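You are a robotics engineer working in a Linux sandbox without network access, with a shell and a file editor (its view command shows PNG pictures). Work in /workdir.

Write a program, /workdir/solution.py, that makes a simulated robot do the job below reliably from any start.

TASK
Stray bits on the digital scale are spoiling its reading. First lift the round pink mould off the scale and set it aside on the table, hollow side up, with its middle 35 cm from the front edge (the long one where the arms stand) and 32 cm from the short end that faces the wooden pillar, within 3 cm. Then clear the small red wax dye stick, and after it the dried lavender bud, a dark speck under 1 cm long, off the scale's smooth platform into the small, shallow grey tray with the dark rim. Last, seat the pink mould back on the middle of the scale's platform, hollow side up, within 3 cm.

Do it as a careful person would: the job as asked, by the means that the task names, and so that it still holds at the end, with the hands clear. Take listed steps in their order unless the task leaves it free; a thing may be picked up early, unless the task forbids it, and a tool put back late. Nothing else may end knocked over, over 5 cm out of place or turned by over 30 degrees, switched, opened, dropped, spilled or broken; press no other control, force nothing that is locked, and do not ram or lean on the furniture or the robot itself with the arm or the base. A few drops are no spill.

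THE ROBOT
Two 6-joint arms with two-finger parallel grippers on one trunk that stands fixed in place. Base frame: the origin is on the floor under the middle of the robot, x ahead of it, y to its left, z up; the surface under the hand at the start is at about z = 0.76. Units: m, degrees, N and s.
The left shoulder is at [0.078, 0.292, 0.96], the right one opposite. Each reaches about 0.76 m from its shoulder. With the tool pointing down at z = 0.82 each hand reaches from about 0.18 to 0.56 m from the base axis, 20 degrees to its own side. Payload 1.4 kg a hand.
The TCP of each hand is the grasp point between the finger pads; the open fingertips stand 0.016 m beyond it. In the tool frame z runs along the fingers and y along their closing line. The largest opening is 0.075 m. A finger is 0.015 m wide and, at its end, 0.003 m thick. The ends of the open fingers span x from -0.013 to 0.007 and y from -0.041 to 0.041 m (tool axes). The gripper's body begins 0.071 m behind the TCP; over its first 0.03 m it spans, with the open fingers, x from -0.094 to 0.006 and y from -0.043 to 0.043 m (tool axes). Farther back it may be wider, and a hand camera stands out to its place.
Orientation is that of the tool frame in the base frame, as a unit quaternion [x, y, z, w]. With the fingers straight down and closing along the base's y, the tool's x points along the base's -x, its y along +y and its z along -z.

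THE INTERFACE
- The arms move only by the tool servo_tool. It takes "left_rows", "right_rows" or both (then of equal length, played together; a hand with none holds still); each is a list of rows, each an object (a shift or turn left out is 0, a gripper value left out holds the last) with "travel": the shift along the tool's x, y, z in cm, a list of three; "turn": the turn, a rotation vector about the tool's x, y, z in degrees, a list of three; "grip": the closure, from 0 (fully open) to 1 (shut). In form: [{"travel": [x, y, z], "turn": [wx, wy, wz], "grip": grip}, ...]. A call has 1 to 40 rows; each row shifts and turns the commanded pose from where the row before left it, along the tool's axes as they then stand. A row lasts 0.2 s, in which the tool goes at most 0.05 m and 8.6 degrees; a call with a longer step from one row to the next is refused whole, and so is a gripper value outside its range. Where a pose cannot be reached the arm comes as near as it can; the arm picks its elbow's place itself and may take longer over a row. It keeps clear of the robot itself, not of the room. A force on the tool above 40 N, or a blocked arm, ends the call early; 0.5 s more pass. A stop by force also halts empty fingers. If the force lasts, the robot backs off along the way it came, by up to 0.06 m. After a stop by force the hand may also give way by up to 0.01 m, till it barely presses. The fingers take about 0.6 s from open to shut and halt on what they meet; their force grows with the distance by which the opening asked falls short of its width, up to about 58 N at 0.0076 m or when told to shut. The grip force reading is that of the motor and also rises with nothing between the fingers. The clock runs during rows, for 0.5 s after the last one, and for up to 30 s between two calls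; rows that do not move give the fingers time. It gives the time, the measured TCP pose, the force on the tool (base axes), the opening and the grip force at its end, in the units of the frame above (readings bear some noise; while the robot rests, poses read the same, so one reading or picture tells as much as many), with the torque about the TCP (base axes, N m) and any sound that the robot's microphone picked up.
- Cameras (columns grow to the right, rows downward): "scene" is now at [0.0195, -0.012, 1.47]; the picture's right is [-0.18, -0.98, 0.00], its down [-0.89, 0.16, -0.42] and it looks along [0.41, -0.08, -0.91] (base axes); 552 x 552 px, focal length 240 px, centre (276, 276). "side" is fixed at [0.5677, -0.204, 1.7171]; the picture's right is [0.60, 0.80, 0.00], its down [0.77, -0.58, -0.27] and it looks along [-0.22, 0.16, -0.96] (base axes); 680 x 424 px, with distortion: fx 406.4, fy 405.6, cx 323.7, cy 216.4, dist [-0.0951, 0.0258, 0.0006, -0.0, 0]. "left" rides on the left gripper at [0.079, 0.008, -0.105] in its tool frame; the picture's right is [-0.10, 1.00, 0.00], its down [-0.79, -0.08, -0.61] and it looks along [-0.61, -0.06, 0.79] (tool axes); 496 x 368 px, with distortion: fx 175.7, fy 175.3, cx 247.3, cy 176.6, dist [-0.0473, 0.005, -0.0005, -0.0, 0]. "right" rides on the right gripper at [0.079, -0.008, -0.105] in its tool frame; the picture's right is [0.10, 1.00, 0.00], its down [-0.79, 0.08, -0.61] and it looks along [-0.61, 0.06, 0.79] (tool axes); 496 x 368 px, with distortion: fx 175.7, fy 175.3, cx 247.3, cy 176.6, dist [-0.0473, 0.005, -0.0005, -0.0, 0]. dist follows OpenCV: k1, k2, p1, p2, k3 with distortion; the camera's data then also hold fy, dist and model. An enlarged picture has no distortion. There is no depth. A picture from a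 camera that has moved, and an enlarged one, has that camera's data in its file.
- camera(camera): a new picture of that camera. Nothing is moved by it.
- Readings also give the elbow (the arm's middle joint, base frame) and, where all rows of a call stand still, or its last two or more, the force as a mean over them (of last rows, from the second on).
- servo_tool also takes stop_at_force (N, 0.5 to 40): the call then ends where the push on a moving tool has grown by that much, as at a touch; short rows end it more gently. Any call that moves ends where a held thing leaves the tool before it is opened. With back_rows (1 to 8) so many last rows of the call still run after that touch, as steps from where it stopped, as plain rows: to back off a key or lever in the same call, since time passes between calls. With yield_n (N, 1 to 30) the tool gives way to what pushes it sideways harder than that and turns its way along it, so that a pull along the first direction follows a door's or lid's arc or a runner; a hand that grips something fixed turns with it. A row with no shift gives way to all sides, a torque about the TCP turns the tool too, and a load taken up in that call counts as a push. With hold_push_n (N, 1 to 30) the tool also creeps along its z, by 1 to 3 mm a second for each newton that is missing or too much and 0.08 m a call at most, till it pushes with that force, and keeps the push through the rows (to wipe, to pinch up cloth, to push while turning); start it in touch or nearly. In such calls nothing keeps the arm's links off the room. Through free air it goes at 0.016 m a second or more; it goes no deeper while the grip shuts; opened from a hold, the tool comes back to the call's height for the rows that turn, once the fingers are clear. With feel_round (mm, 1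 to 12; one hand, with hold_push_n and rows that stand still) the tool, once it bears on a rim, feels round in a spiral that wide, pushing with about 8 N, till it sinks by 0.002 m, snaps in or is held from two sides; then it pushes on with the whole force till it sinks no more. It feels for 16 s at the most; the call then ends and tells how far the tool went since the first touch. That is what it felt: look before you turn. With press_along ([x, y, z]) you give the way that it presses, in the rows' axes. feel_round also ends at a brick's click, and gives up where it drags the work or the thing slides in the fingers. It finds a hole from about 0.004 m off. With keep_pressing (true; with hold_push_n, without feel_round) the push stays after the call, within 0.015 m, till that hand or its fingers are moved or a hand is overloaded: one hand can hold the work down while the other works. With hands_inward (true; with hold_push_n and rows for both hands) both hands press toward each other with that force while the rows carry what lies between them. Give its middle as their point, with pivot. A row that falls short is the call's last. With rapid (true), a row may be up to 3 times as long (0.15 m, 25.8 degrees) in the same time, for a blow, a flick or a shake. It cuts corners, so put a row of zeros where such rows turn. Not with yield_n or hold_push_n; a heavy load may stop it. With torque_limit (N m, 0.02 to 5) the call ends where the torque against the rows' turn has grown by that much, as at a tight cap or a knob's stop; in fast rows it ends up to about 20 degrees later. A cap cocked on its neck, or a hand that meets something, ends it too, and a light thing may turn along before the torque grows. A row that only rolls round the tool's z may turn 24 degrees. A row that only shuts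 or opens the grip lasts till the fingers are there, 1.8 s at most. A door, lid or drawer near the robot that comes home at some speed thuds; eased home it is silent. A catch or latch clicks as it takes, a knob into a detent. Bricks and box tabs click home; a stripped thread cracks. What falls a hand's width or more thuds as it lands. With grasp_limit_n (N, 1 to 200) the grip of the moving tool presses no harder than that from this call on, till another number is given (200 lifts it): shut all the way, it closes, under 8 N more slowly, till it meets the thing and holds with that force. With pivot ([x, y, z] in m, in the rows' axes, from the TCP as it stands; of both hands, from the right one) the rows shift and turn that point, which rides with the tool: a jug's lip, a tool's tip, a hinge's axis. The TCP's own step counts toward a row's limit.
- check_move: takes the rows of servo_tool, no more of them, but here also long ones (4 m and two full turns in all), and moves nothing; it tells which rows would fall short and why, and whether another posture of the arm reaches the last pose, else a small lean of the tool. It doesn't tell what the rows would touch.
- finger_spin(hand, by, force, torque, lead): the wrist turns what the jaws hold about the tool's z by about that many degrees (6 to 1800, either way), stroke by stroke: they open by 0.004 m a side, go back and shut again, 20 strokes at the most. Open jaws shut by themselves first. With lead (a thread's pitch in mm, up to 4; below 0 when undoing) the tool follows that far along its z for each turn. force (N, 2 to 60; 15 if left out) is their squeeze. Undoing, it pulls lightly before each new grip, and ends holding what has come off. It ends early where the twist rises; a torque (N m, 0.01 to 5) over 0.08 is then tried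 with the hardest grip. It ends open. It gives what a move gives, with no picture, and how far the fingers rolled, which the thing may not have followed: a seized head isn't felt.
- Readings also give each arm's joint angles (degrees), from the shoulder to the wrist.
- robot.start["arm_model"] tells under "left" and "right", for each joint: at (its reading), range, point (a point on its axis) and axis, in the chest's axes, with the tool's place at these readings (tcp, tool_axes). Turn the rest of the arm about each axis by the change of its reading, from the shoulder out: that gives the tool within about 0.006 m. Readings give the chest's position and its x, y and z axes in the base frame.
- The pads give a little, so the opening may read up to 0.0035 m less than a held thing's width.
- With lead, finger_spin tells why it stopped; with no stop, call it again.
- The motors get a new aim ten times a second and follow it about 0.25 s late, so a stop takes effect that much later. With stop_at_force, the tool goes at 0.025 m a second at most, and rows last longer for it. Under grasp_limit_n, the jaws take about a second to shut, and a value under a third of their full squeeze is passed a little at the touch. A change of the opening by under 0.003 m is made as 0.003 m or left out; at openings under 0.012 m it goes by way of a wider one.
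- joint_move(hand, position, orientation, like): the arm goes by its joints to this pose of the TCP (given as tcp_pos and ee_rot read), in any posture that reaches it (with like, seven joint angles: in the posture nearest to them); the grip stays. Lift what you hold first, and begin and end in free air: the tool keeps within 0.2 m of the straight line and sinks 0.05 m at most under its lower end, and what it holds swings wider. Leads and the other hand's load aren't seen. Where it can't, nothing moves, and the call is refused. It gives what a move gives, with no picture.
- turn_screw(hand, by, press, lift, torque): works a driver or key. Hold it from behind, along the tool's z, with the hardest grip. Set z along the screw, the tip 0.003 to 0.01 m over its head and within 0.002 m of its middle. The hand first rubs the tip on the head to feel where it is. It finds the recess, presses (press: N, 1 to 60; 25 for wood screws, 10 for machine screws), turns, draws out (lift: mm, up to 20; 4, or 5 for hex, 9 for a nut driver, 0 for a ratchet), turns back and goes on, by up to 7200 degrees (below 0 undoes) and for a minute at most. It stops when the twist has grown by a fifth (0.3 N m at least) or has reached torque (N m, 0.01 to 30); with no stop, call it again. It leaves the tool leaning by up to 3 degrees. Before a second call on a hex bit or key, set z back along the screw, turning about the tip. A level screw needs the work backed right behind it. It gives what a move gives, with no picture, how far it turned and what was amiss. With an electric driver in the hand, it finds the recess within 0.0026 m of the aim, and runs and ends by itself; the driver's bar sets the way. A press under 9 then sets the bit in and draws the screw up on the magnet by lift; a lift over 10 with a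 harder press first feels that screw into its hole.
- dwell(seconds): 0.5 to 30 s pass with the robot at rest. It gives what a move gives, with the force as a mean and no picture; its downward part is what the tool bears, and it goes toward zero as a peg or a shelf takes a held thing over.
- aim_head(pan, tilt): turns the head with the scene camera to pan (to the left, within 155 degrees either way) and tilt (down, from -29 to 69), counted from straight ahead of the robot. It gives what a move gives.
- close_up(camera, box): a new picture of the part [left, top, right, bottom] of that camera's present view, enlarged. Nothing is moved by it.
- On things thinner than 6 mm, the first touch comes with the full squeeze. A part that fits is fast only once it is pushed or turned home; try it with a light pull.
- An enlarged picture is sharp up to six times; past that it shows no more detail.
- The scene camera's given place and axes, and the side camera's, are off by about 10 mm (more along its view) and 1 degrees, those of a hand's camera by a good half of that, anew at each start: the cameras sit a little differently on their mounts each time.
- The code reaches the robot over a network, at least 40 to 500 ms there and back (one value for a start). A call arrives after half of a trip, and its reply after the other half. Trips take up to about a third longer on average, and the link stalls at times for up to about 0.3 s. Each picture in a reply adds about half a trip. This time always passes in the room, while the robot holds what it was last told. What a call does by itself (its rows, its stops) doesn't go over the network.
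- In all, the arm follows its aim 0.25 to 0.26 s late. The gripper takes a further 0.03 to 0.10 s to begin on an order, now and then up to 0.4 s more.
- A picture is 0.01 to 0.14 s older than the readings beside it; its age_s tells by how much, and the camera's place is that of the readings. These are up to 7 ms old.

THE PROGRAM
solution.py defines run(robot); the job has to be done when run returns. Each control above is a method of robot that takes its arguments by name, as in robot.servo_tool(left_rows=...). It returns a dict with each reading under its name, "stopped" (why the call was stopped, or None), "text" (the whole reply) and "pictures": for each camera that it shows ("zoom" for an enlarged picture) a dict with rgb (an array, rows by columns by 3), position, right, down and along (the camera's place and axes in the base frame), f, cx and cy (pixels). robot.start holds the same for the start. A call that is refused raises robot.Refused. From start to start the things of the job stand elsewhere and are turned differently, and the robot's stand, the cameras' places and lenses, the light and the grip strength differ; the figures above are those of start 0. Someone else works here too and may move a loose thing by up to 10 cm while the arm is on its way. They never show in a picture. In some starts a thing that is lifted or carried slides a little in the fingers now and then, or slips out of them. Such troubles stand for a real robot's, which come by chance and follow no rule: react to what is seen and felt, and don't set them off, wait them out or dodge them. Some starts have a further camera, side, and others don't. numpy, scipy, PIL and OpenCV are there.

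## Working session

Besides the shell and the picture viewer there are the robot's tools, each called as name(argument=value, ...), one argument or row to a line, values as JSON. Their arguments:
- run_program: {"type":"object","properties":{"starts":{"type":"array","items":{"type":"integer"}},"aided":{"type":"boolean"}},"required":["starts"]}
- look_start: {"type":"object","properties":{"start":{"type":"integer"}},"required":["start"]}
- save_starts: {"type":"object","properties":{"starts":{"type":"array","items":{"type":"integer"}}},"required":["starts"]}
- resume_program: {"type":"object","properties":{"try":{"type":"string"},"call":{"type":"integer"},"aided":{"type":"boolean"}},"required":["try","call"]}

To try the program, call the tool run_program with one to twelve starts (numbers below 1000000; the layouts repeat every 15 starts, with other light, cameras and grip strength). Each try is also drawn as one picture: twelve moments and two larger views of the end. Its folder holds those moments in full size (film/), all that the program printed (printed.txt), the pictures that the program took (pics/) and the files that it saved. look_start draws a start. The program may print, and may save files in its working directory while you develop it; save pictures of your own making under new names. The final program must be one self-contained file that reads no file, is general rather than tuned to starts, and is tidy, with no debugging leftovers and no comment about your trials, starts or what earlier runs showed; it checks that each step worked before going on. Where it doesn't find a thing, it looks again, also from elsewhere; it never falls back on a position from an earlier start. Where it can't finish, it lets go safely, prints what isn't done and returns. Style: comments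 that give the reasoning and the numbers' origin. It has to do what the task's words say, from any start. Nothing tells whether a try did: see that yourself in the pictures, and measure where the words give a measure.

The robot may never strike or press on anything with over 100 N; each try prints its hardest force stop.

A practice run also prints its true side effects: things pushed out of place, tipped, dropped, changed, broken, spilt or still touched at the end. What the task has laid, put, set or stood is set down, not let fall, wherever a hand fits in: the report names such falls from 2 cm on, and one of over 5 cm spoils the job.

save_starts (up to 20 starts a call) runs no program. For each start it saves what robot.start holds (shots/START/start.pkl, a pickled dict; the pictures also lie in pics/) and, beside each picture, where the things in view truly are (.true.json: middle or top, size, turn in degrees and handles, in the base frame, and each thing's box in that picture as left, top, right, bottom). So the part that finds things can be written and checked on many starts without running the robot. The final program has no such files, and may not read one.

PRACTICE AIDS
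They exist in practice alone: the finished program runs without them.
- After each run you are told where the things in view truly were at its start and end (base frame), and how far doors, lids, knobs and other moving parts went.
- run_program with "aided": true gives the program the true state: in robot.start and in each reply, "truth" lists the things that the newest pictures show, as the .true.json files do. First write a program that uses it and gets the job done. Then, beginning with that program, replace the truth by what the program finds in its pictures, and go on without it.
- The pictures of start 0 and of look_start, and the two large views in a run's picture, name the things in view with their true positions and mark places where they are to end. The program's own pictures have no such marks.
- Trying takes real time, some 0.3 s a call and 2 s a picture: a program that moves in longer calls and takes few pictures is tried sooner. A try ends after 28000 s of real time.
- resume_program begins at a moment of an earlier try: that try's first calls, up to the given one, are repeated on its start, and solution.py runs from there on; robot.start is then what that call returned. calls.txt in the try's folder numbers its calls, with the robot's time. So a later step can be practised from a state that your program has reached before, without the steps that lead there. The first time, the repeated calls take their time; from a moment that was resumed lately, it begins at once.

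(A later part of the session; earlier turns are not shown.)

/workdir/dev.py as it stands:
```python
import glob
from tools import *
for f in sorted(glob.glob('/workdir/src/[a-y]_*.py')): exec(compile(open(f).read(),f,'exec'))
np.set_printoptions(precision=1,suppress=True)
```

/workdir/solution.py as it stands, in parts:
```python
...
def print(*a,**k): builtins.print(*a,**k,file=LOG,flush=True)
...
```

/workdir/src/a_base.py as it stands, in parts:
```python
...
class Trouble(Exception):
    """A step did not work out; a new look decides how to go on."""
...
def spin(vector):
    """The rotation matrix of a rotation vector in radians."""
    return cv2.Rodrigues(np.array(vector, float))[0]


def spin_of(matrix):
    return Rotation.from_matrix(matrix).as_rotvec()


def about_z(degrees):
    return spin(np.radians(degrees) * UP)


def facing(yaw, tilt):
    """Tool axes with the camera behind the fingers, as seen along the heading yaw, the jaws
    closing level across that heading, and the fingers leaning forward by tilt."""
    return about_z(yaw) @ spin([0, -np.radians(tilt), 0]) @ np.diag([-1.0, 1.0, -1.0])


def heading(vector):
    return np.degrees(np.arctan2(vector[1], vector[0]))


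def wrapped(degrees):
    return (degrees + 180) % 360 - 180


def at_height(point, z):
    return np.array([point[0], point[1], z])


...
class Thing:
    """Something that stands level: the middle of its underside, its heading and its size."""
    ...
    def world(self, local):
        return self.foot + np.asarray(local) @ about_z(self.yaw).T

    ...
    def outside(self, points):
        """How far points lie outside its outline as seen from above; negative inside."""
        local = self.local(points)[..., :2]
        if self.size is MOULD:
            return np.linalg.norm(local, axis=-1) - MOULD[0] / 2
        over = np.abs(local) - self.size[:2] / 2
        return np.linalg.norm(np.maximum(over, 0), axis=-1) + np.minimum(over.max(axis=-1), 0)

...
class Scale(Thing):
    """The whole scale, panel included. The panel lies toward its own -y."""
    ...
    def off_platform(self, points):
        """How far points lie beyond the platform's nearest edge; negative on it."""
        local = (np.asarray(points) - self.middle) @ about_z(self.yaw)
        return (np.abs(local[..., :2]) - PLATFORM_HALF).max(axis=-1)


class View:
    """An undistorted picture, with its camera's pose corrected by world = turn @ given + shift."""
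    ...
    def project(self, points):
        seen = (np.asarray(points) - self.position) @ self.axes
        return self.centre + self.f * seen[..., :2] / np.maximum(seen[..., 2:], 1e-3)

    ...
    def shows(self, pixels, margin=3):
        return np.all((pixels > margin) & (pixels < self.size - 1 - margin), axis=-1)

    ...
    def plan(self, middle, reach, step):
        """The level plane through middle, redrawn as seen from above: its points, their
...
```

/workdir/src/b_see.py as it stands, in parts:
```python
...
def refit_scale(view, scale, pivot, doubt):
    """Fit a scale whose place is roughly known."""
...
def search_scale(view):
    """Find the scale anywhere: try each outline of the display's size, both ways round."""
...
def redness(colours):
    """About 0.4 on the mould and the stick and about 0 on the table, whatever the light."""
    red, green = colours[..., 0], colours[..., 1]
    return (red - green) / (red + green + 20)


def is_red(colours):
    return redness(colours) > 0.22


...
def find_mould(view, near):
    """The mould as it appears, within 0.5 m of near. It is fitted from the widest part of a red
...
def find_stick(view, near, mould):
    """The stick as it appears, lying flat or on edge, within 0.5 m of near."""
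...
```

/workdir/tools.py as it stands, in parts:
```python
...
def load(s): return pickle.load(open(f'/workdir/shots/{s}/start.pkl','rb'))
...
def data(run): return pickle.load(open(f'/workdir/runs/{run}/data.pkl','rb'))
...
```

View /workdir/v/a.png

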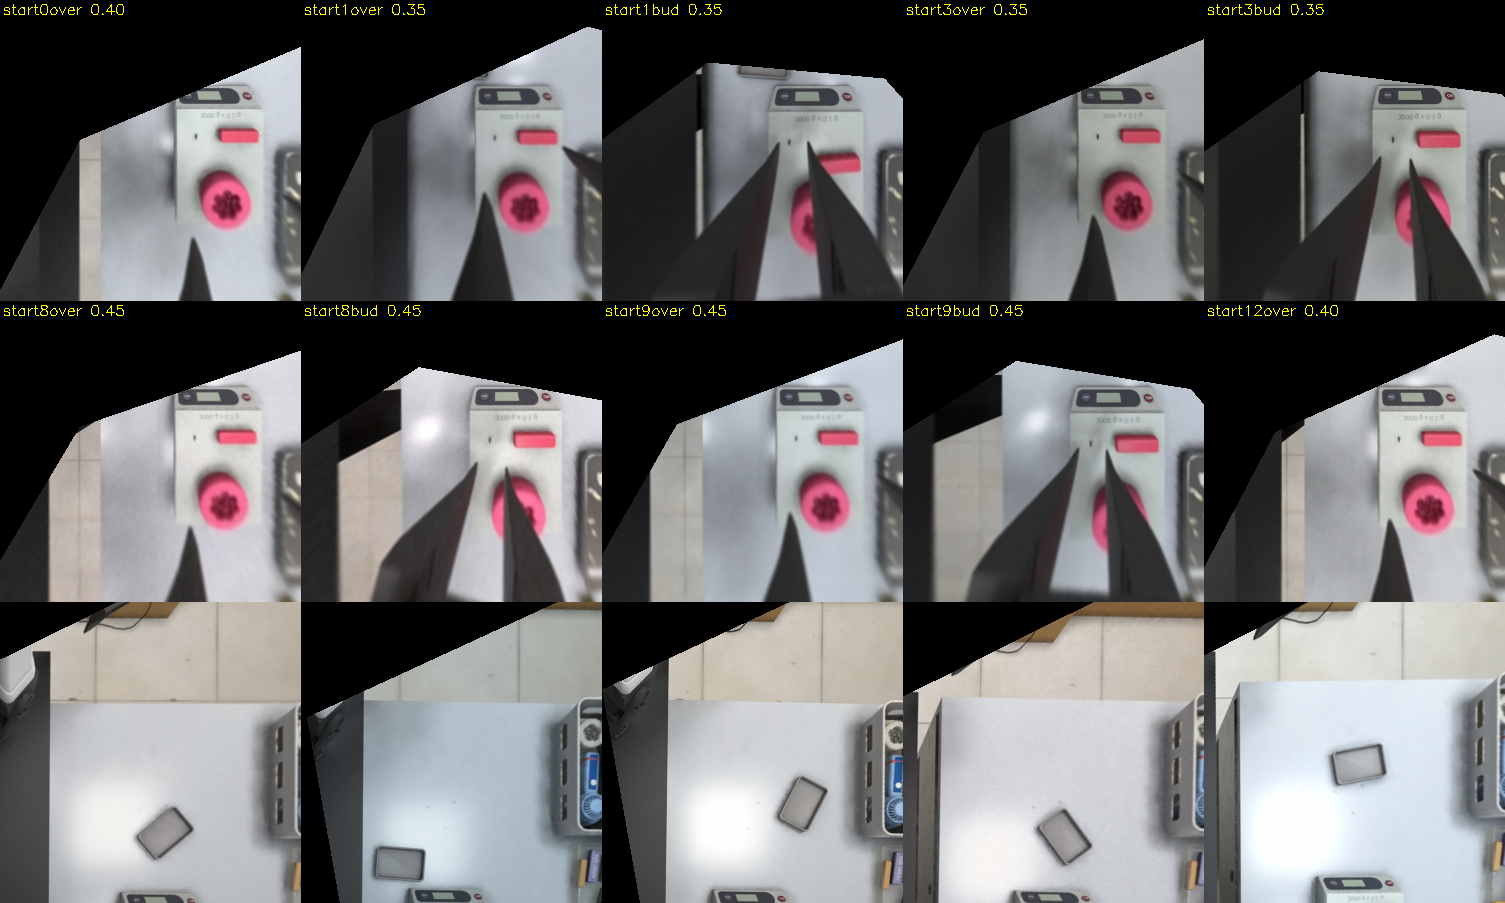

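```bash
cd /workdir/src; cat > c_see2.py <<'EOF'

# ---------------------------------------------------------------------------- seeing the rest

def is_plain(colours):
    """Neither a red thing nor the black of the robot."""
    return (redness(colours) < 0.15) & (colours.mean(axis=-1) > 48)


def tray_guesses(view, near, reach):
    """Places and headings at which all four sides of a tray-sized rectangle are darker than
    what lies just outside them, the best first."""
    step = 0.002
    points, colours, shown = view.plan(at_height(near, TABLE + TRAY[2]), 1.2 * reach + 0.075, step)
    light = np.log(ndimage.minimum_filter(colours.mean(axis=2), 2) + 8)
    light[~(shown & is_plain(colours))] = np.nan
    centre = (len(light) - 1) / 2
    half = np.round(TRAY[:2] / 2 / step).astype(int)
    guesses = []
    for yaw in range(-90, 90, 5):
        turning = cv2.getRotationMatrix2D((centre, centre), yaw, 1)
        turned = cv2.warpAffine(light, turning, light.shape, borderValue=np.nan)
        sides = []
        for axis, own, other in ((1, *half), (0, *half[::-1])):
            for way in (-1, 1):
                rim, table = (np.roll(turned, -way * (own + out), axis) for out in (-2, 6))
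                # A hidden stretch counts a little, so that fingers may cover part of the tray.
                contrast = np.nan_to_num(np.clip(table - rim, -0.1, 0.3), nan=0.06)
                sides.append(ndimage.uniform_filter1d(contrast, 2 * other - 6, 1 - axis))
        score = np.mean(sides, axis=0) + np.min(sides, axis=0)
        row, column = np.unravel_index(np.argmax(score), score.shape)
        x, y = cv2.invertAffineTransform(turning) @ [column, row, 1]
        guesses.append((score[row, column], Thing(at_height(points[0, 0] + [x * step, y * step, 0], TABLE), yaw, TRAY)))
    return [tray for score, tray in sorted(guesses, key=lambda item: -item[0])[:8] if score > 0.2]


def fit_tray(view, tray):
    """Fit the tray's outer edge, where the picture gets brighter outward. Returns the tray and
    the length of edge that agrees, or None if much of the edge in view does not."""
    outward = np.array([[1.0, 0, 0], [-1, 0, 0], [0, 1, 0], [0, -1, 0]])
    counts = (17, 17, 27, 27)                                       # a point every 3 mm
    spots = np.vstack([way * TRAY / 2 + np.outer(np.linspace(-1, 1, count), np.cross(way, UP) * (TRAY / 2 - 0.008))
                       for way, count in zip(outward, counts)])
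    outward = np.repeat(outward, counts, axis=0)
    for reach in (0.010, 0.006, 0.004):
        points, normal = tray.world(spots), outward @ about_z(tray.yaw).T
        # On the sides turned away from the camera the outline is the rim, elsewhere the foot.
        points[:, 2] += np.where(np.sum(normal * (points - view.position), axis=1) > 0, TRAY[2], 0.002)
        steps = np.arange(-reach - 0.0015, reach + 0.0016, 0.0005)
        pixels = view.project(points[:, None] + steps[:, None] * normal[:, None])
        colours = view.colours(pixels)
        light = np.log(colours.mean(axis=2) + 8)
        # Of two rises, wall to rim and rim to table, the one that ends at the table's brightness.
        rise = (light[:, 6:] - light[:, :-6]) * (light[:, 6:] > light.max(axis=1, keepdims=True) - 0.15)
        seen = np.all(view.shows(pixels) & is_plain(colours), axis=1)
        good = seen & (rise.max(axis=1) > 0.07)
        if good.sum() < 20:
            return None
        offset = steps[3:-3][rise.argmax(axis=1)][good]
        effect = np.c_[outward[good, :2], np.cross(spots, outward)[good, 2]]
        result = least_squares(lambda x: np.r_[effect @ x - offset, x * [0.1, 0.1, 0.01]], np.zeros(3),
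                               loss="cauchy", f_scale=reach / 4, x_scale=[0.01, 0.01, 0.1])
        tray = Thing(tray.world([*result.x[:2], 0]), tray.yaw + np.degrees(result.x[2]), TRAY)
    agree = np.abs(result.fun[:-3]) < 0.002
    both_ways = min(np.sum(agree & (outward[good, axis] != 0)) for axis in (0, 1)) >= 6
    return (tray, 0.003 * agree.sum()) if both_ways and agree.sum() > 0.6 * seen.sum() else None


def find_tray(view, near, reach, scale):
    fits = [fit_tray(view, guess) for guess in tray_guesses(view, near, reach) if scale.outside(guess.foot) > 0.02]
    fits = [fit for fit in fits if fit and fit[1] > 0.11]           # two fifths of its edge at least
    return max(fits, key=lambda fit: fit[1])[0] if fits else None


def find_specks(view, middle, reach):
    """Dark specks of the bud's size that lie at the height of middle, the darkest first. The bud
    is under half as bright as its ground; print and smudges are lighter or thinner."""
    step = 0.0005
    points, colours, shown = view.plan(middle + UP * BUD[2] / 2, reach, step)
    grey = cv2.GaussianBlur(colours.mean(axis=2), (0, 0), 1.0) + 1
    ground = cv2.morphologyEx(grey, cv2.MORPH_CLOSE, np.ones((21, 21), np.uint8))
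    darkness = np.where(shown, grey / ground, 1)
    labels, _ = ndimage.label(darkness < 0.66)
    found = []
    for number, box in enumerate(ndimage.find_objects(labels), 1):
        box = tuple(slice(max(0, side.start - 14), side.stop + 14) for side in box)
        core = labels[box] == number
        if not 12 <= core.sum() <= 600:
            continue
        darkest = np.unravel_index(np.argmin(np.where(core, darkness[box], 1)), core.shape)
        parts, _ = ndimage.label(grey[box] < (grey[box][darkest] + ground[box][darkest]) / 2)
        speck = parts == parts[darkest]
        around = ndimage.binary_dilation(speck, iterations=5)
        spots = points[box][speck]
        spread, axes = np.linalg.eigh(np.cov(spots[:, :2].T))
        width, length = 4 * np.sqrt(np.abs(spread))                 # the axes of an even ellipse
        # A fingertip or a wall's shadow runs on to the border of the patch; the bud ends.
        alone = not (speck[[0, -1]].any() or speck[:, [0, -1]].any()) and shown[box][around].all()
        if alone and 0.005 < length < 0.017 and 0.002 < width < 0.009 and np.mean(is_red(colours[box][around])) < 0.3:
            found.append((darkness[box][darkest], Thing(at_height(spots.mean(axis=0), middle[2]), heading(axes[:, 1]), BUD)))
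    return [speck for dark, speck in sorted(found, key=lambda item: item[0]) if dark < 0.6]


def find_table_edge(view, start, outward, turns, things):
    """The table's edge beyond start, toward the heading outward give or take one of turns.
    The table is bluish and the floor beige; the robot's black base, which can hide the edge,
    is left out. Returns the edge's outward normal and a point on it."""
    step, lag = 0.002, 2
    out, side = np.meshgrid(np.arange(0, 0.62, step), np.arange(-0.4, 0.4, 0.004), indexing="ij")
    best = (0.05, None)                                             # 5 cm of clear edge at least
    for turn in turns:
        axes = about_z(outward + turn)
        points = at_height(start, TABLE) + np.dstack([out, side, 0 * out]) @ axes.T
        pixels = view.project(points)
        colours = view.colours(pixels)
        usable = view.shows(pixels) & is_plain(colours) & (colours.mean(axis=2) > 75)
        for thing in things:
            usable &= thing.outside(points) > 0.01 + thing.size[2]
        blue = np.log((colours[..., 2] + 8) / (colours[..., 0] + 8))
        if usable.sum() < 200:
            continue
        table_like = blue > np.percentile(blue[usable], 85) - 0.06
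        fall = np.clip((blue[:-2 * lag] - blue[2 * lag:] - 0.025) / 0.06, -0.2, 1)
        score = 0.004 * np.sum(fall * (usable & table_like)[:-2 * lag] * usable[2 * lag:], axis=1)
        score = ndimage.uniform_filter1d(score, 3)
        if score.max() > best[0]:
            best = (score.max(), (axes[:, 0], start + axes[:, 0] * step * (score.argmax() + lag)))
    return best[1]


def find_fingertips(view, tcp, axes, gap):
    """The pixels of the open fingers' two tip corners, black against the table."""
    grey = view.rgb.mean(axis=2)
    tips = []
    for side in (-1, 1):
        tip = tcp + axes @ (TIP + [0, side * (gap / 2 + 0.0015), 0])
        expected = view.project(tip)
        across = view.project(tip + 0.001 * axes[:, 1]) - expected
        millimetre = np.linalg.norm(across)
        across /= millimetre
        outward = np.array([across[1], -across[0]])
        column, row = view.project(tcp + axes @ [0.004, side * (gap / 2 + 0.008), -0.012]).astype(int)
        black = np.percentile(grey[max(0, row - 20):row + 20, max(0, column - 30):column + 30], 10)
        labels, _ = ndimage.label(grey < 1.5 * black + 15)
        dark = np.argwhere(labels)[:, ::-1]
        nearest = dark[np.argmin(np.linalg.norm(dark - [column, row], axis=1))]
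        finger = np.argwhere(labels == labels[nearest[1], nearest[0]])[:, ::-1]
        finger = finger[np.abs(finger[:, 0] - expected[0]) < 18 * millimetre]
        if not len(finger):
            return None
        end = finger[np.argmax(finger @ outward)]
        # Finer: the farthest reach of what is darker than midway between finger and table.
        fine = end + np.dstack(np.meshgrid(*[np.arange(-12, 12.1, 0.25)] * 2))
        patch = view.colours(fine).mean(axis=2)
        parts, _ = ndimage.label(patch < (np.median(patch[:24]) + black) / 2)
        if not parts[48, 48]:
            return None
        inside = fine[parts == parts[48, 48]]
        height = inside @ outward
        tips.append(across * np.mean(inside[height > height.max() - millimetre] @ across) + outward * height.max())
    return np.array(tips)

EOF
cd ..; cat > u6.py <<'EOF'
exec(open('dev.py').read())
import time
def pose(r): return np.array(r['right_tcp_pos']),Rotation.from_quat(r['right_ee_rot']).as_matrix()
for s in [0,1,3,8,9,12]:
    D=data(f'005_start{s}'); T=D['truth']; c=np.array(T['scale platform_top']['top']); sc=Scale(c,0); tt=np.array(T['small weighing tray']['centre']); ty=T['small weighing tray']['yaw']+90
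    f=search_scale(View(D['scene_scale'])); turn=f.axes.T; sh=c-turn@f.middle
    v=View(D['scene_tray'],turn,sh); t=time.time(); tr=find_tray(v,c+[0,-0.2,0],0.3,sc)
    print(s,'tray',(tr.foot-tt)[:2]*1000,round((tr.yaw-ty+90)%180-90,1),round(time.time()-t,2),end=' ')
    for n in['tray','tray_z']:
        h=find_tray(View(D[n]),tt,0.1,sc); print(h and ((h.foot-tt)[:2]*1000,round((h.yaw-ty+90)%180-90,1)),end=' ')
    t=time.time(); e=find_table_edge(v,c,-90,np.arange(-15,15.1,1),[sc,tr]); print('\n  end',heading(e[0]),(e[1]-c)*1000,round(time.time()-t,2),end=' ')
    t=time.time(); B=find_specks(View(D['scene_scale'],turn,sh),c,0.12); print('bud',[((b.foot-c)[:2]*1000,round(b.yaw)) for b in B],round(time.time()-t,2),end=' ')
    B=find_specks(v,at_height(c+[0,-0.3,0],TABLE),0.2); print('table',[((b.foot-c)[:2]*1000) for b in B if b.foot[0]<c[0]+0.17])
    p=D['fing']; P,R=pose(p['read']); gap=p['read']['right_finger_gap']; v=View(p); u=find_fingertips(v,P,R,gap); d=v.ray(u)@R
    t=np.linalg.lstsq(np.c_[-d[0],d[1]],[0,gap+0.0034,0],rcond=None)[0]; off=TIP-((v.position-P)@R+t@d/2); print('  off',off*1000,end=' ')
    for n in['over','bud']:
        P,R=pose(D[n]['read']); v=View(D[n],np.eye(3),R@off); f=refit_scale(v,sc,P,8)
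        if not f: print(n,'nofit'); continue
        turn=f.axes.T; v=View(D[n],turn,c-turn@f.middle+turn@R@off); e=find_table_edge(v,c,180,[0],[sc,tr]); 
        print(n,f.support,e and (e[1]-c)[0].round(3),[((b.foot-c)[:2]*1000,round(b.yaw)) for b in find_specks(v,c,0.12) if sc.off_platform(b.foot)<0],end=' ')
    print()
EOF
python u6.py
```

```text
0 tray [-3.1 -0.4] 0.2 1.34 None None 
  end -90.0 [   0. -512.    0.] 1.01 bud [(array([-40., -51.]), 89)] 0.07 table []
  off [  2.9  -1.7 -10.7] over 130 -0.22 [(array([-40.5, -50.6]), 89)] bud 123 -0.22 [(array([-40.2, -50.3]), 89)] 
1 tray [-3.7 -0.2] -0.5 0.99 (array([-3.5, 12.5]), np.float64(0.0)) None 
  end -90.0 [   0. -510.    0.] 1.38 bud [(array([-40.1, -51.2]), 87)] 0.07 table []
  off [-3.9  1.5  6.6] over 133 None [(array([-40.3, -50.7]), 91)] bud 113 None [(array([-40.4, -49.9]), 91)] 
3 tray [-3.6  1.1] -0.0 1.22 (array([-8.4,  3.2]), np.float64(-4.7)) (array([-7.9,  4.5]), np.float64(-2.1)) 
  end -90.0 [   0. -510.    0.] 0.95 bud [(array([-40., -51.]), 90)] 0.07 table []
  off [-1.7  1.8 -0.3] over 137 None [(array([-40.2, -50.7]), 88)] bud 127 None [(array([-40.2, -50.4]), 90)] 
8 tray [-3.2  0.3] -1.1 1.18 None (array([-13.2,  -9.6]), np.float64(-10.9)) 
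  end -90.0 [   0. -510.    0.] 1.27 bud [(array([-40. , -51.3]), 89)] 0.09 table []
  off [ 6.9  0.3 -9.9] over 139 -0.22 [(array([-40.3, -50.6]), 88)] bud 128 -0.218 [(array([-40.4, -50.7]), 89)] 
9 tray [-2.9  0.8] 0.1 1.98 (array([-0.7, -5.2]), np.float64(-3.9)) (array([-1.5, -4.9]), np.float64(-4.6)) 
  end -90.0 [   0. -510.    0.] 1.66 bud [(array([-39.9, -51.3]), 88)] 0.07 table []
  off [ 3.1  3.  -3.8] over 140 -0.22 [(array([-40.3, -50.5]), 91)] bud 124 -0.222 [(array([-40.1, -50. ]), 91)] 
12 tray [-2.3  0.3] 0.9 1.32 (array([-0.2, -4.3]), np.float64(0.8)) (array([ 0.5, -4.8]), np.float64(-1.6)) 
  end -90.0 [   0. -510.    0.] 1.95 bud [(array([-40.1, -51.2]), 90)] 0.14 table []
  off [ 1.2 -0.   1.7] over 142 -0.22 [(array([-40.3, -50.6]), 90)] bud 122 -0.222 [(array([-40.5, -50. ]), 92)] 
```

```bash
cd /workdir/src; cat > d_arm.py <<'EOF'

# ---------------------------------------------------------------------------- the arm

class Linkage:
    """The right arm's six joints, in degrees, as robot.start describes them."""

    def __init__(self, start):
        model = start["arm_model"]["right"]
        chest, axes = np.array(start["chest position"]), np.array(start["chest axes"])
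        self.live = [i for i, (low, high) in enumerate(model["range"]) if high > low]
        self.home = np.array(model["at"])[self.live]
        self.axis = np.array(model["axis"])[self.live] @ axes
        self.point = np.array(model["point"])[self.live] @ axes + chest
        self.tool = (np.array(model["tool_axes"]) @ axes).T
        self.tip = np.array(model["tcp"]) @ axes + chest + self.tool @ TIP
        # Room for corrections at each joint's ends, and more where the elbow gets straight.
        self.low, self.high = (np.array(model["range"])[self.live] + [5, -5]).T
        self.low[2] = 22

    def place(self, joints):
        """The tip, the tool's axes, and their shift and turn for a radian of each joint."""
        turn, shift, hinges = np.eye(3), np.zeros(3), []
        for axis, point, angle in zip(self.axis, self.point, np.radians(joints - self.home)):
            axis, point = turn @ axis, turn @ point + shift
            step = spin(axis * angle)
            turn, shift = step @ turn, point + step @ (shift - point)
            hinges.append((axis, point))
        tip = turn @ self.tip + shift
        axis, point = np.array(hinges).transpose(1, 0, 2)
        return tip, turn @ self.tool, np.vstack([np.cross(axis, tip - point).T, axis.T])

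    def solve(self, tip, axes):
        """The joints for a pose, elbow up, or None if it is out of comfortable reach."""
        swing = heading(tip - self.point[0])
        joints = np.array([swing, 40, 70, 60, 90, wrapped(swing - heading(np.cross(axes[:, 1], UP)))])
        for _ in range(25):
            here, now, rates = self.place(joints)
            miss = np.r_[tip - here, spin_of(axes @ now.T)]
            if np.abs(miss).max() < 2e-4:
                return joints
            step = np.degrees(np.linalg.solve(rates.T @ rates + 1e-6 * np.eye(6), rates.T @ miss))
            joints = np.clip(joints + step * min(1, 20 / np.abs(step).max()), self.low, self.high)
        return None


class Calibration:
    """How far the true tip and tool axes lie from the read ones, as a shift and a turn that
    depend on the posture: a Gaussian process over all that has been measured so far.

    Nearly all of the error acts like fixed offsets of the joints (up to a few degrees, most in
    the wrist) and of the arm's foot. A small rest changes smoothly with the posture."""

    SPREAD = np.r_[np.radians([1.5, 1.5, 1.5, 3, 3, 3]), [0.012] * 3, np.radians([0.7] * 3)]
    REST = np.r_[[0.002] * 3, np.radians([0.5] * 3)]
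    REST_RANGE = 30.0                                               # degrees of joint travel

    def __init__(self, linkage):
        self.linkage, self.measured, self.weights = linkage, [], None

    def causes(self, joints):
        _, axes, rates = self.linkage.place(joints)
        none = np.zeros((3, 3))
        return np.hstack([rates, np.block([[np.eye(3), none], [none, axes]])]) * self.SPREAD

    def covariances(self, joints):
        causes = self.causes(joints)
        return np.hstack([
            (causes @ others.T + np.diag(self.REST ** 2)
             * np.exp(-0.5 * np.sum((joints - posture) ** 2) / self.REST_RANGE ** 2)) @ rows.T
            for posture, others, rows, _ in self.measured])

    def add(self, joints, rows, error):
        """Note that rows @ (true error - error) has been measured as zero with unit variance."""
        self.measured.append((joints, self.causes(joints), rows, rows @ error))
        gram = np.vstack([rows @ self.covariances(posture) for posture, _, rows, _ in self.measured])
        values = np.hstack([values for *_, values in self.measured])
        self.weights = np.linalg.solve(gram + np.eye(len(gram)), values)

    def error(self, joints):
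        return self.covariances(joints) @ self.weights if self.measured else np.zeros(6)


def rows_between(start, end, pace):
    """servo_tool rows along a straight line, at most pace and 6 degrees each."""
    (tip, axes), (to, final) = start, end
    turn = spin_of(axes.T @ final)
    count = int(np.ceil(max(np.linalg.norm(to - tip) / pace, np.degrees(np.linalg.norm(turn)) / 6, 1)))
    rows = []
    for _ in range(count):
        following = axes @ spin(turn / count)
        travel = axes.T @ ((to - tip) / count - (following - axes) @ TIP)
        rows.append({"travel": (100 * travel).tolist(), "turn": np.degrees(turn / count).tolist()})
        axes = following
    return rows


def read_pose(reply, side):
    axes = Rotation.from_quat(reply[side + "_ee_rot"]).as_matrix()
    return np.array(reply[side + "_tcp_pos"]) + axes @ TIP, axes


def enlarge(robot, camera, pixels, size):
    """A close-up that holds the pixels, in the picture's own shape and at most sixfold."""
    low, high = np.clip([pixels.min(axis=0), pixels.max(axis=0)], 0, size)
    span = size * np.clip(np.max((high - low) / size), 1 / 6, 1)
    corner = np.clip((low + high - span) / 2, 0, size - span)
    box = np.r_[corner, corner + span].astype(int).tolist()
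    return robot.close_up(camera=camera, box=box)["pictures"]["zoom"]


def cube(middle, reach):
    """The corners of a level square, at the height of middle and 3 cm above it."""
    return middle + np.array([[x, y, z] for x in (-reach, reach) for y in (-reach, reach) for z in (0, 0.03)])


class Hand:
    """The right hand. tip and axes are where it truly is, as far as the calibration knows.

    Joint friction leaves it some 3 mm to the side of its aim and up to 10 mm above or below,
    so fine moves are made as nudges from the present aim, by what the readings still lack."""

    def __init__(self, robot):
        self.robot = robot
        self.linkage = Linkage(robot.start)
        self.calibration = Calibration(self.linkage)
        self.take(robot.start)
        self.aim = self.read
        # The camera in the tool's axes, counted from the tip.
        picture = robot.camera(camera="right")["pictures"]["right"]
        self.lens = View(picture, self.read[1].T, -self.read[1].T @ self.read[0])
        self.distortion = picture.get("dist", [0, 0])[:2]
        self.lens_offset = np.zeros(3)

    def take(self, reply):
        self.read = read_pose(reply, "right")
        self.joints = np.array(reply["right_joint angles"])[self.linkage.live]
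        self.gap = reply["right_finger_gap"]
        self.reply = reply #DBG
        self.update()

    def update(self):
        self.error = self.calibration.error(self.joints)
        self.tip, self.axes = self.read[0] + self.error[:3], spin(self.error[3:]) @ self.read[1]

    def learn(self, shift, turn, rows):
        """Take a measurement: the hand is really shifted and turned by so much from where it
        was thought to be. rows weigh the six components by their certainty."""
        error = np.r_[self.error[:3] + shift, spin_of(spin(turn) @ spin(self.error[3:]))]
        self.calibration.add(self.joints, rows, error)
        self.update()
        log('  learn', shift * 1000, np.degrees(turn), '-> error', self.error[:3] * 1000, np.degrees(self.error[3:])) #DBG

    def learn_height(self, rise, doubt):
        self.learn(UP * rise, np.zeros(3), np.array([[0, 0, 1 / doubt, 0, 0, 0]]))

    def as_read(self, tip, axes):
        """What the readings will be with the hand truly at this pose, and the joints there."""
        error, joints = self.error, None
        for _ in range(2):
            joints = self.linkage.solve(tip - error[:3], spin(-error[3:]) @ axes)
            if joints is not None:
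                error = self.calibration.error(joints)
        return (tip - error[:3], spin(-error[3:]) @ axes), joints

    def reaches(self, tip, axes):
        return self.as_read(tip, axes)[1] is not None

    def play(self, rows, **options):
        for first in range(0, len(rows), 40):
            reply = self.robot.servo_tool(right_rows=rows[first:first + 40], **options)
            self.take(reply)
            logmove(self, len(rows)) #DBG
            if reply["stopped"] or np.linalg.norm(self.aim[0] - self.read[0]) > 0.045 and first + 40 >= len(rows):
                self.aim = self.read                                # the rest of the rows was not played
                raise Trouble(f"a move ended early ({reply['stopped'] or 'out of reach'})")

    def go(self, *poses, pace=0.025):
        """Move along straight lines through true poses."""
        rows = []
        for pose in poses:
            following = self.as_read(*pose)[0]
            rows += rows_between(self.aim, following, pace)
            self.aim = following
        self.play(rows + [{}])

    def nudge(self, shift, turn=(0, 0, 0), pace=0.01):
        start, self.aim = self.aim, (self.aim[0] + shift, spin(turn) @ self.aim[1])
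        self.play(rows_between(start, self.aim, pace))

    def settle(self, tip, axes, within=0.002):
        """Work off the lag, to within the given distance sideways and 6 mm in height."""
        for _ in range(6):
            miss, turn = tip - self.tip, spin_of(axes @ self.axes.T)
            if np.hypot(*miss[:2]) < within and abs(miss[2]) < 0.006 and np.linalg.norm(turn) < 0.025:
                return
            self.nudge(miss * [1, 1, abs(miss[2]) > 0.003], 0.7 * turn)

    def lift(self, height):
        """Rise straight up until the tip is at least at the given height."""
        above = self.tip.copy()
        for _ in range(6):
            if self.tip[2] > height - 0.003:
                return
            aside = (above - self.tip) * [1, 1, 0]
            self.nudge(aside + UP * (height - self.tip[2] + 0.003), pace=0.012)

    def lower(self, tip, axes, beyond=0.0):
        """Come down on the point in ever shorter steps, steering sideways by the readings. With
        beyond, go on past it by that much at most until something bears the hand: it then
        stops following. Returns whether it did.

        The joints give 0.3 N for a millimetre of lag, so such a touch presses with 2 or 3 N."""
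        held_up = 0.0
        for _ in range(40):
            miss, height = tip - self.tip, self.tip[2]
            if miss[2] > beyond - 0.001:
                return False
            step = np.clip(-0.6 * miss[2], 0.003, 0.015)
            steer = 0.7 * (held_up == 0 or miss[2] < -0.008)
            self.nudge(miss * [steer, steer, 0] - UP * step, 0.5 * steer * spin_of(axes @ self.axes.T))
            sunk = height - self.tip[2]
            held_up = held_up + step - sunk if sunk < 0.35 * step else 0.0
            # Friction alone can hold the hand up for 20 mm of aim after it has last risen.
            if held_up > (0.007 if tip[2] - self.tip[2] > -0.007 else 0.03):
                return True
        raise Trouble("the hand does not come down")

    def set_gap(self, gap):
        self.play([{"grip": float(np.clip(1 - gap / FULL_GAP, 0, 1))}])

    def squeeze(self, force):
        self.play([{"grip": 1.0}, {}, {}], grasp_limit_n=force)

    def picture(self, points=None):
        """A close-up from the hand camera, of the points or of its whole view."""
        pixels = np.array([[0, 0], self.lens.size])
        if points is not None:
            flat = (self.lens.project((points - self.tip) @ self.axes - self.lens_offset) - self.lens.centre) / self.lens.f
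            flat = flat.clip(-2, 2)
            square = np.sum(flat ** 2, axis=1, keepdims=True)
            bent = flat * (1 + self.distortion[0] * square + self.distortion[1] * square ** 2)
            pixels = self.lens.centre + self.lens.f * bent
        return enlarge(self.robot, "right", pixels, self.lens.size)

    def view(self, picture):
        turn = spin(self.error[3:])
        return View(picture, turn, self.tip + self.axes @ self.lens_offset - turn @ self.read[0])

    def find_own_tips(self):
        """Shift the camera so that it sees the open fingertips where they are. The two corners
        are 3.4 mm farther apart than the opening, which tells their distance from it."""
        view = self.view(self.picture(self.tip + np.array(
            [[x, y, 0] for x in (-0.035, 0.035) for y in (-0.062, 0.062)]) @ self.axes.T))
        pixels = find_fingertips(view, self.tip - self.axes @ TIP, self.axes, self.gap)
        if pixels is None:
            return False
        rays = view.ray(pixels) @ self.axes
        pair, span = np.c_[-rays[0], rays[1]], np.array([0, self.gap + 0.0034, 0])
        depths = np.linalg.lstsq(pair, span, rcond=None)[0]
        offset = (self.tip - view.position) @ self.axes - depths @ rays / 2
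        log('tips', offset * 1000, (pair @ depths - span) * 1000) #DBG
        if np.linalg.norm(pair @ depths - span) > 0.003 or np.linalg.norm(offset) > 0.025:
            return False
        self.lens_offset = self.lens_offset + offset
        return True

    def learn_from_scale(self, picture, scale):
        fit = refit_scale(self.view(picture), scale, self.tip, 8)
        log('scale fit', fit and fit.support, fit and np.sqrt(np.diag(fit.covariance)) * ([1000] * 3 + [57.3] * 3)) #DBG
        if fit is None:
            return False
        turn = about_z(scale.yaw) @ fit.axes.T
        shift = scale.middle + turn @ (self.tip - fit.middle) - self.tip
        if self.calibration.measured and (np.linalg.norm(shift) > 0.025 or np.linalg.norm(spin_of(turn)) > 0.09):
            return False                                            # too far from all else to be right
        play = np.diag(np.r_[[0.001] * 3, np.radians([0.25] * 3)] ** 2)   # backlash that is not read
        self.learn(shift, spin_of(turn), np.linalg.inv(np.linalg.cholesky(fit.covariance + play)))
        return True


def hand_shape(gap):
    """Points on the fingers, the gripper's body and its camera, in tool axes from the tip. The
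    fingers widen forward and thicken outward from their ends."""
    points = [[x, side * (gap / 2 + out), -back] for side in (-1, 1)
              for back, thick in ((0, 0.003), (0.008, 0.005), (0.016, 0.008), (0.035, 0.016), (0.06, 0.028))
              for out in (0, thick) for x in np.linspace(0, -0.011 - 0.9 * back, 3)]
    points += [[x, y, -0.087] for x in (0, -0.05, -0.1) for y in (-0.045, 0, 0.045)]
    points += [[0.073 + x, -0.008 + y, -0.121 + z] for x in (-0.02, 0.02) for y in (-0.02, 0.02) for z in (-0.02, 0.02)]
    return np.array(points)


def clearance(tip, axes, gap, things):
    """The least room between the hand at this pose and the things."""
    points = tip + hand_shape(gap) @ axes.T
    room = [0.05]
    for thing in things:
        beside = thing.outside(points)
        if thing.size is TRAY:                                      # only its rim is in the way
            beside = np.maximum(beside, -beside - (TRAY[0] - TRAY_INSIDE[0]) / 2)
        room.append(np.maximum(beside, points[:, 2] - thing.top).min())
    return min(room)

EOF
cat > ../dbg.py <<'EOF'
import pickle as _pk
np.set_printoptions(precision=1, suppress=True, linewidth=200)
_LOG = open('log.txt', 'w')
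def log(*a): print(*a, file=_LOG, flush=True)
def logmove(h, n):
    r = h.reply
    log('   t%.0f n%d tip' % (r['clock'], n), h.tip * 1000, 'yaw %.0f tilt %.1f roll %.1f' % (heading(np.cross(h.axes[:, 1], UP)), np.degrees(np.arcsin(-h.axes[2, 0])), np.degrees(np.arcsin(h.axes[2, 1]))), 'lag', (h.read[0] - h.aim[0]) * 1000, 'F', r['right_wrist_force'], 'gap %.1f' % (1000 * h.gap), r['right_finger_force'], r['stopped'] or '')
_KEPT = []
def keep(name, view, **more):
    d = dict(view.__dict__); d['rgb'] = np.uint8(np.round(view.rgb)); _KEPT.append((name, d, {k: (v.__dict__ if hasattr(v, '__dict__') else v) for k, v in more.items()}))
    _pk.dump(_KEPT[-1], open('k%03d_%s.pkl' % (len(_KEPT), name), 'wb'))
def show(t): return None if t is None else (t.foot * 1000, round(float(t.yaw), 1))
EOF
cd ..; cat > build.py <<'EOF'
import glob,sys,re
mode=sys.argv[1]; extra=sys.argv[2:] 
files=sorted(glob.glob('/workdir/src/[a-y]_*.py'))
if extra: files=[f for f in files if 'y_' not in f]
s=''.join(open(f).read() for f in files)
if mode=='final': s=''.join(l for l in s.splitlines(True) if '#DBG' not in l).rstrip('\n')+'\n'
else: s+=open('/workdir/dbg.py').read()
for e in extra: s+=open(e).read()
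compile(s,'solution.py','exec'); open('/workdir/solution.py','w').write(s); print(len(s.splitlines()),'lines')
EOF
cat > u7.py <<'EOF'
exec(open('dev.py').read())
import time
L=Linkage(load(0))
print(L.place(L.home)[0]*1000, read_pose(load(0),'right')[0]*1000)
t=time.time()
for name,p in [('mould far',[.47,.14,.813]),('mould far hi',[.47,.14,.87]),('goal far',[.6,-.09,.772]),('goal far hi',[.6,-.09,.85]),('stick far',[.475,.063,.803]),('bud far',[.41,.068,.801]),('bud hi',[.41,.068,.86]),('tray',[.3,-.2,.77])]:
    out=[]
    for yaw in(-60,-30,0,30,45,60,90,120,150):
        out.append(next((tl for tl in range(0,50,2) if L.solve(np.array(p),facing(yaw,tl)) is not None),-1))
    print(name,out)
print(time.time()-t)
EOF
python u7.py
```

```text
[ 294.3 -141.3  958. ] [ 294.3 -141.1  958.1]
mould far [-1, -1, 38, 30, 30, 30, 36, -1, -1]
mould far hi [-1, -1, 42, 34, 32, 32, 40, -1, -1]
goal far [-1, 30, 24, 24, 24, 26, -1, -1, -1]
goal far hi [-1, 36, 28, 26, 28, 30, -1, -1, -1]
stick far [-1, 34, 20, 18, 18, 18, 22, -1, -1]
bud far [0, 0, 6, 8, 8, 8, 6, 0, 0]
bud hi [0, 16, 12, 12, 12, 12, 12, 14, 0]
tray [0, 0, 0, 0, 0, 0, 0, 0, -1]
28.676465034484863
```

```bash
cd /workdir/src; python - <<'EOF'
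s=open('d_arm.py').read()
s=s.replace("""        for _ in range(25):
            here, now, rates = self.place(joints)
            miss = np.r_[tip - here, spin_of(axes @ now.T)]
            if np.abs(miss).max() < 2e-4:
                return joints
            step = np.degrees(np.linalg.solve(rates.T @ rates + 1e-6 * np.eye(6), rates.T @ miss))
            joints = np.clip(joints + step * min(1, 20 / np.abs(step).max()), self.low, self.high)
        return None
""","""        at_ends = 0
        for _ in range(25):
            here, now, rates = self.place(joints)
            miss = np.r_[tip - here, spin_of(axes @ now.T)]
            if np.abs(miss).max() < 2e-4:
                return joints
            step = np.degrees(np.linalg.solve(rates.T @ rates + 1e-6 * np.eye(6), rates.T @ miss))
            wanted = joints + step * min(1, 25 / np.abs(step).max())
            joints = np.clip(wanted, self.low, self.high)
            at_ends += np.any(joints != wanted)
            if at_ends > 3:
                break
        return None
""")
open('d_arm.py','w').write(s)
EOF
cat > e_job.py <<'EOF'

# ---------------------------------------------------------------------------- the job

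@dataclass
class Stance:
    """A pose of the hand at a thing, with the opening of its fingers."""
    tip: np.ndarray
    yaw: float
    tilt: float
    gap: float

    @property
    def axes(self):
        return facing(self.yaw, self.tilt)

    def at(self, height):
        return at_height(self.tip, height), self.axes


# Beside the table's end and turned away, the right arm hides nothing from the scene camera.
PARK = (np.array([0.205, -0.45, 0.915]), facing(-30, 0))
LEFT_PARK = np.array([0.30, 0.45, 0.945])
# With the tip here, the fingers clear the mould on the scale by 4 cm.
TRAVEL = PLATFORM + MOULD[2] + 0.04


class Job:
    def __init__(self, robot):
        self.robot = robot
        self.hand = Hand(robot)
        self.scene = None                     # the scene camera's whole picture
        self.scene_fix = ()                   # the turn and shift that correct its pose
        self.scale = self.tray = self.mould = self.stick = self.bud = self.spot = None

    # ------------------------------------------------------------------------ looking

    def scene_view(self, middle, reach):
        whole = View(self.scene, *self.scene_fix)
        picture = enlarge(self.robot, "scene", whole.project(cube(middle, reach)), whole.size)
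        return View(picture, *self.scene_fix)

    def locate_scale(self):
        """Find the scale, and correct the scene camera so that it stands level on the table."""
        for pan in (-10, 15, -35):
            self.robot.aim_head(pan=pan, tilt=62)
            self.robot.dwell(seconds=0.5)
            self.scene = self.robot.camera(camera="scene")["pictures"]["scene"]
            whole = View(self.scene)
            rough = search_scale(self.scene_view(whole.hit(whole.centre, TABLE), 0.27))
            if rough is None:
                continue
            guess = Scale(rough.middle, heading(rough.axes[:, 0]))
            fit = refit_scale(self.scene_view(guess.foot, 0.135), guess, guess.middle, 2) or rough
            self.scale = Scale(fit.middle, heading(fit.axes[:, 0]))
            turn = about_z(self.scale.yaw) @ fit.axes.T
            self.scene_fix = (turn, self.scale.middle - turn @ fit.middle)
            log('scale', fit.support, fit.middle * 1000, self.scale.yaw) #DBG
            return
        raise Trouble("the scale is not to be seen")

    def ground(self, point):
        """The height of what lies under a point."""
        if self.scale.off_platform(point) < 0:
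            return PLATFORM
        if self.tray and self.tray.outside(point) < -0.005:
            return TRAY_FLOOR
        return TABLE

    def set_on_ground(self, view, thing):
        """A thing's distance is known less well than its bearing, so slide it along the line of
        sight until it stands on the platform, or else on the tray or the table."""
        if thing is None:
            return None
        middle = thing.foot + UP * thing.size[2] / 2
        places = [at_height(view.hit(view.project(middle), z + thing.size[2] / 2), z) for z in (PLATFORM, TRAY_FLOOR, TABLE)]
        possible = [place for place in places if self.ground(place) == place[2]] or places[-1:]
        return Thing(min(possible, key=lambda place: abs(place[2] - thing.foot[2])), thing.yaw, thing.size)

    def survey(self):
        self.park()
        wide = self.scene_view(self.scale.world([0.03, -0.16, 0]), 0.27)
        close = self.scene_view(self.scale.foot, 0.135)
        self.tray = find_tray(wide, self.scale.world([0, -0.15, 0]), 0.3, self.scale)
        self.mould = self.set_on_ground(wide, find_mould(wide, self.scale.middle))
        self.stick = self.set_on_ground(wide, find_stick(wide, self.scale.middle, self.mould))
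        specks = [speck for speck in find_specks(close, self.scale.middle, 0.125) if self.scale.off_platform(speck.foot) < 0]
        self.bud = specks[0] if specks else None
        keep('wide', wide); keep('close', close) #DBG
        log('survey tray', show(self.tray), 'mould', show(self.mould), 'stick', show(self.stick), 'bud', show(self.bud)) #DBG
        return wide

    # ------------------------------------------------------------------------ getting ready

    def park_left(self):
        tip, axes = read_pose(self.robot.start, "left")
        self.robot.servo_tool(left_rows=rows_between((tip, axes), (LEFT_PARK, axes), 0.03)[:40])

    def park(self):
        if np.linalg.norm(self.hand.tip - PARK[0]) > 0.04:
            self.travel(*PARK)

    def travel(self, tip, axes, height=TRAVEL):
        """Up, across and down; never across below the given height."""
        hand = self.hand
        poses = [(at_height(hand.tip, height), hand.axes)] if hand.tip[2] < height - 0.01 else []
        if tip[2] < height - 0.01:
            poses.append((at_height(tip, height), axes))
        hand.go(*poses, (tip, axes), pace=0.03)

    def least_tilt(self, tip, yaw, tilt):
        return next((t for t in range(tilt, 45, 3) if self.hand.reaches(tip, facing(yaw, t))), None)

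    def calibrate_fingers(self):
        """The fingertips are seen against the table 9 cm ahead of them, which must be bare."""
        self.hand.set_gap(FULL_GAP)
        places = [np.array([x, y, 0.9]) for x in (0.22, 0.29, 0.36) for y in (-0.32, -0.24, -0.16)]

        def clutter(tip):
            behind = tip + np.array([[x, y, 0] for x in (0.05, 0.09, 0.13) for y in (-0.08, 0.08)])
            return -min(min(thing.outside(behind).min(), 0.05) for thing in (self.scale, self.tray) if thing)

        for tip in sorted(places, key=clutter)[:4]:
            self.travel(tip, facing(0, 0))
            if self.hand.find_own_tips():
                return
        raise Trouble("the hand camera does not show the fingertips")

    def calibrate_arm(self, along):
        """Look at the scale from its panel's end in several postures. The same pictures show the
        table's front edge; the robot's base overhangs it, so it takes a low view from far in."""
        fits, front = 0, []
        for number, (x, y, z, yaw, tilt) in enumerate((
                (-0.045, -0.07, 0.07, 90, 8), (-0.02, -0.03, 0.085, 60, 18), (0.045, -0.075, 0.05, 95, 22),
                (0.0, -0.09, 0.05, 110, 20), (-0.05, -0.09, 0.05, 75, 10), (0.08, -0.1, 0.04, 100, 26))):
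            if number >= 3 and fits >= 2 and front:
                break
            tip, yaw = self.scale.middle + about_z(self.scale.yaw) @ [x, y, z], self.scale.yaw + yaw
            tilt = self.least_tilt(tip, yaw, tilt)
            if tilt is None:
                continue
            self.travel(tip, facing(yaw, tilt), min(TRAVEL, tip[2]))
            picture = self.hand.picture()
            keep('calib', self.hand.view(picture)) #DBG
            if self.hand.learn_from_scale(picture, self.scale):
                fits += 1
                things = [thing for thing in (self.scale, self.tray) if thing]
                edge = find_table_edge(self.hand.view(picture), self.scale.middle, heading(along) + 180, [0], things)
                front += [edge[1] @ along] if edge else []
                log('front', edge and (edge[1] - self.scale.middle) * 1000) #DBG
        if not fits or not front:
            raise Trouble("the hand camera does not show " + ("the table's front edge" if fits else "the scale"))
        return np.median(front)

    def prepare(self):
        self.park_left()
        self.park()
        self.locate_scale()
        wide = self.survey()
        # The pillar stands off the table's right end.
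        things = [thing for thing in (self.scale, self.tray) if thing]
        end = find_table_edge(wide, self.scale.middle, -90, np.arange(-15, 15.1, 1), things)
        if end is None:
            raise Trouble("the table's short end is not to be seen")
        self.calibrate_fingers()
        inward, along = -end[0], np.cross(UP, end[0])
        front = self.calibrate_arm(along)
        self.spot = at_height(along * (front + FROM_FRONT) + inward * (end[1] @ inward + FROM_END), TABLE)
        log('spot', self.spot * 1000, 'from scale', (self.spot - self.scale.middle) * 1000) #DBG

EOF
cd ..; cat > x1.py <<'EOF'

def tr(h,name):
    for t in h.reply.get('truth',[]):
        if t['name']==name: return (np.array(t['centre'])*1000,t['yaw'],t['tilt'])
def run(robot):
    J=Job(robot); h=J.hand
    T={t['name']+('_top' if 'top' in t else ''):t for t in robot.start['truth']}
    J.prepare()
    log('world - truth',(J.scale.middle-T['scale platform_top']['top'])*1000)
    yaw=50
    def stance(m,tilt): return Stance(m.foot+about_z(yaw)@[-0.0025,-0.029,MOULD[2]-0.010],yaw,tilt,0.032)
    tilt=J.least_tilt(stance(J.mould,0).tip+UP*0.045,yaw,10); log('tilt',tilt)
    s=stance(J.mould,tilt); h.set_gap(s.gap)
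    J.travel(*s.at(s.tip[2]+0.045)); h.settle(*s.at(s.tip[2]+0.045))
    for k in range(2):
        v=h.view(h.picture(cube(J.mould.foot,0.06))); keep('mould',v); m=find_mould(v,J.mould.foot); log('mould seen',show(m),show(J.set_on_ground(v,m)),'scene',show(J.mould))
        m=J.set_on_ground(v,m); s=stance(m,tilt)
        if k==0: h.lower(*s.at(s.tip[2]+0.02))
    log('target',s.tip*1000); log(h.lower(s.tip-UP*0.005,s.axes,0.006))
    keep('down',h.view(h.picture(cube(J.mould.foot,0.06)))); keep('sc',J.scene_view(m.foot,0.08))
    h.squeeze(25); grip=h.tip-m.foot
    keep('grip',h.view(h.picture(cube(J.mould.foot,0.06))))
    h.lift(h.tip[2]+0.035)
    v=h.view(h.picture(cube(h.tip-grip,0.06))); keep('up',v); log('held',show(find_mould(v,h.tip-grip)),(h.tip-grip)*1000)
    to=J.spot+grip
    h.go((at_height(to,h.tip[2]),s.axes),pace=0.02); h.go((to+UP*0.03,s.axes),pace=0.015)
    log('target',to*1000); log(h.lower(to,s.axes,0.015))
    keep('put',h.view(h.picture(cube(J.spot,0.06))))
    h.set_gap(0.032); h.lift(h.tip[2]+0.04)
    J.survey()
EOF
python build.py dev x1.py
```

```text
1130 lines
```

run_program(
  starts=[0],
  aided=true,
)

```text
start 0: the program ran to its end; ended at 87 s after 53 calls; force stops 0; side effects: none; picture: runs/007_start0/film.png
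truly, at the start (base frame, m): seven-petal silicone mould middle [0.4, 0.158, 0.812], turned -90.0 degrees; white desk top top [0.39, -0.2, 0.76], turned -90.0 degrees; wax dye stick middle [0.425, 0.063, 0.807], turned -90.0 degrees; small weighing tray top [0.415, -0.13, 0.763], turned -131.0 degrees; scale platform top [0.4, 0.118, 0.801], turned -90.0 degrees; digital scale middle [0.4, 0.102, 0.78], turned 0.0 degrees; tare button middle [0.35, 0.004, 0.783], slid to -0.0 (shut 0.0, open 0.002); scale power button middle [0.456, 0.005, 0.784], slid to -0.0 (shut 0.0, open 0.002); small weighing tray middle [0.415, -0.13, 0.766], turned -131.0 degrees; steel tray middle [0.625, 0.235, 0.769], turned -90.0 degrees; lockable drawer middle [0.344, -0.017, 0.64], slid to 0.0 (shut 0.0, open 0.33); large fresh five-petal wax flower middle [0.65, 0.285, 0.778], turned -90.0 degrees; five-petal silicone mould middle [0.65, 0.285, 0.777], turned -90.0 degrees; wax rose middle [0.55, 0.415, 0.775], turned -90.0 degrees; wax dye stick middle [0.693, 0.053, 0.77], turned -87.0 degrees; blue hand fan rotor middle [0.659, -0.165, 0.803], turned to 0.0 degrees (shut 0.0, open 360.0)
truly, at the end (base frame, m): seven-petal silicone mould middle [0.527, -0.078, 0.771], turned -96.0 degrees; white desk top top [0.39, -0.2, 0.76], turned -90.0 degrees; wax dye stick middle [0.437, -0.041, 0.766], turned 108.0 degrees; small weighing tray top [0.415, -0.13, 0.763], turned -131.0 degrees; dried lavender bud middle [0.36, 0.068, 0.802], turned -90.0 degrees; scale platform top [0.4, 0.118, 0.801], turned -90.0 degrees; wax rose middle [0.55, 0.415, 0.775], turned -90.0 degrees; wax blossom middle [0.485, 0.661, 0.767], turned -95.0 degrees; wax pumpkin middle [0.482, 0.699,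 0.771], turned -102.0 degrees; wax star middle [0.536, 0.656, 0.765], turned -93.0 degrees; digital scale middle [0.4, 0.102, 0.78], turned 0.0 degrees; wax daisy middle [0.486, 0.741, 0.765], turned -84.0 degrees; wax medallion middle [0.537, 0.71, 0.766], turned -99.0 degrees; wax bear middle [0.588, 0.662, 0.77], turned -79.0 degrees; drawer key middle [0.672, 0.465, 0.762], turned -70.0 degrees; large fresh five-petal wax flower middle [0.65, 0.285, 0.778], turned -90.0 degrees
truly, parts that move: tare button slides from 0 (shut) to 2 (open) mm: -0 at the start, -0 to -0 on the way, -0 at the end; scale power button slides from 0 (shut) to 2 (open) mm: -0 at the start, -0 to -0 on the way, -0 at the end; lockable drawer slides from 0 (shut) to 330 (open) mm: 0 at the start, 0 to 0 on the way, 0 at the end; blue hand fan rotor turns from 0 (shut) to 360 (open) degrees: 0 at the start, 0 to 0 on the way, 0 at the end; black hand fan rotor turns from 0 (shut) to 360 (open) degrees: 0 at the start, 0 to 0 on the way, 0 at the end; black hand fan button slides from 0 (shut) to 2 (open) mm: -0 at the start, -0 to -0 on the way, -0 at the end
```

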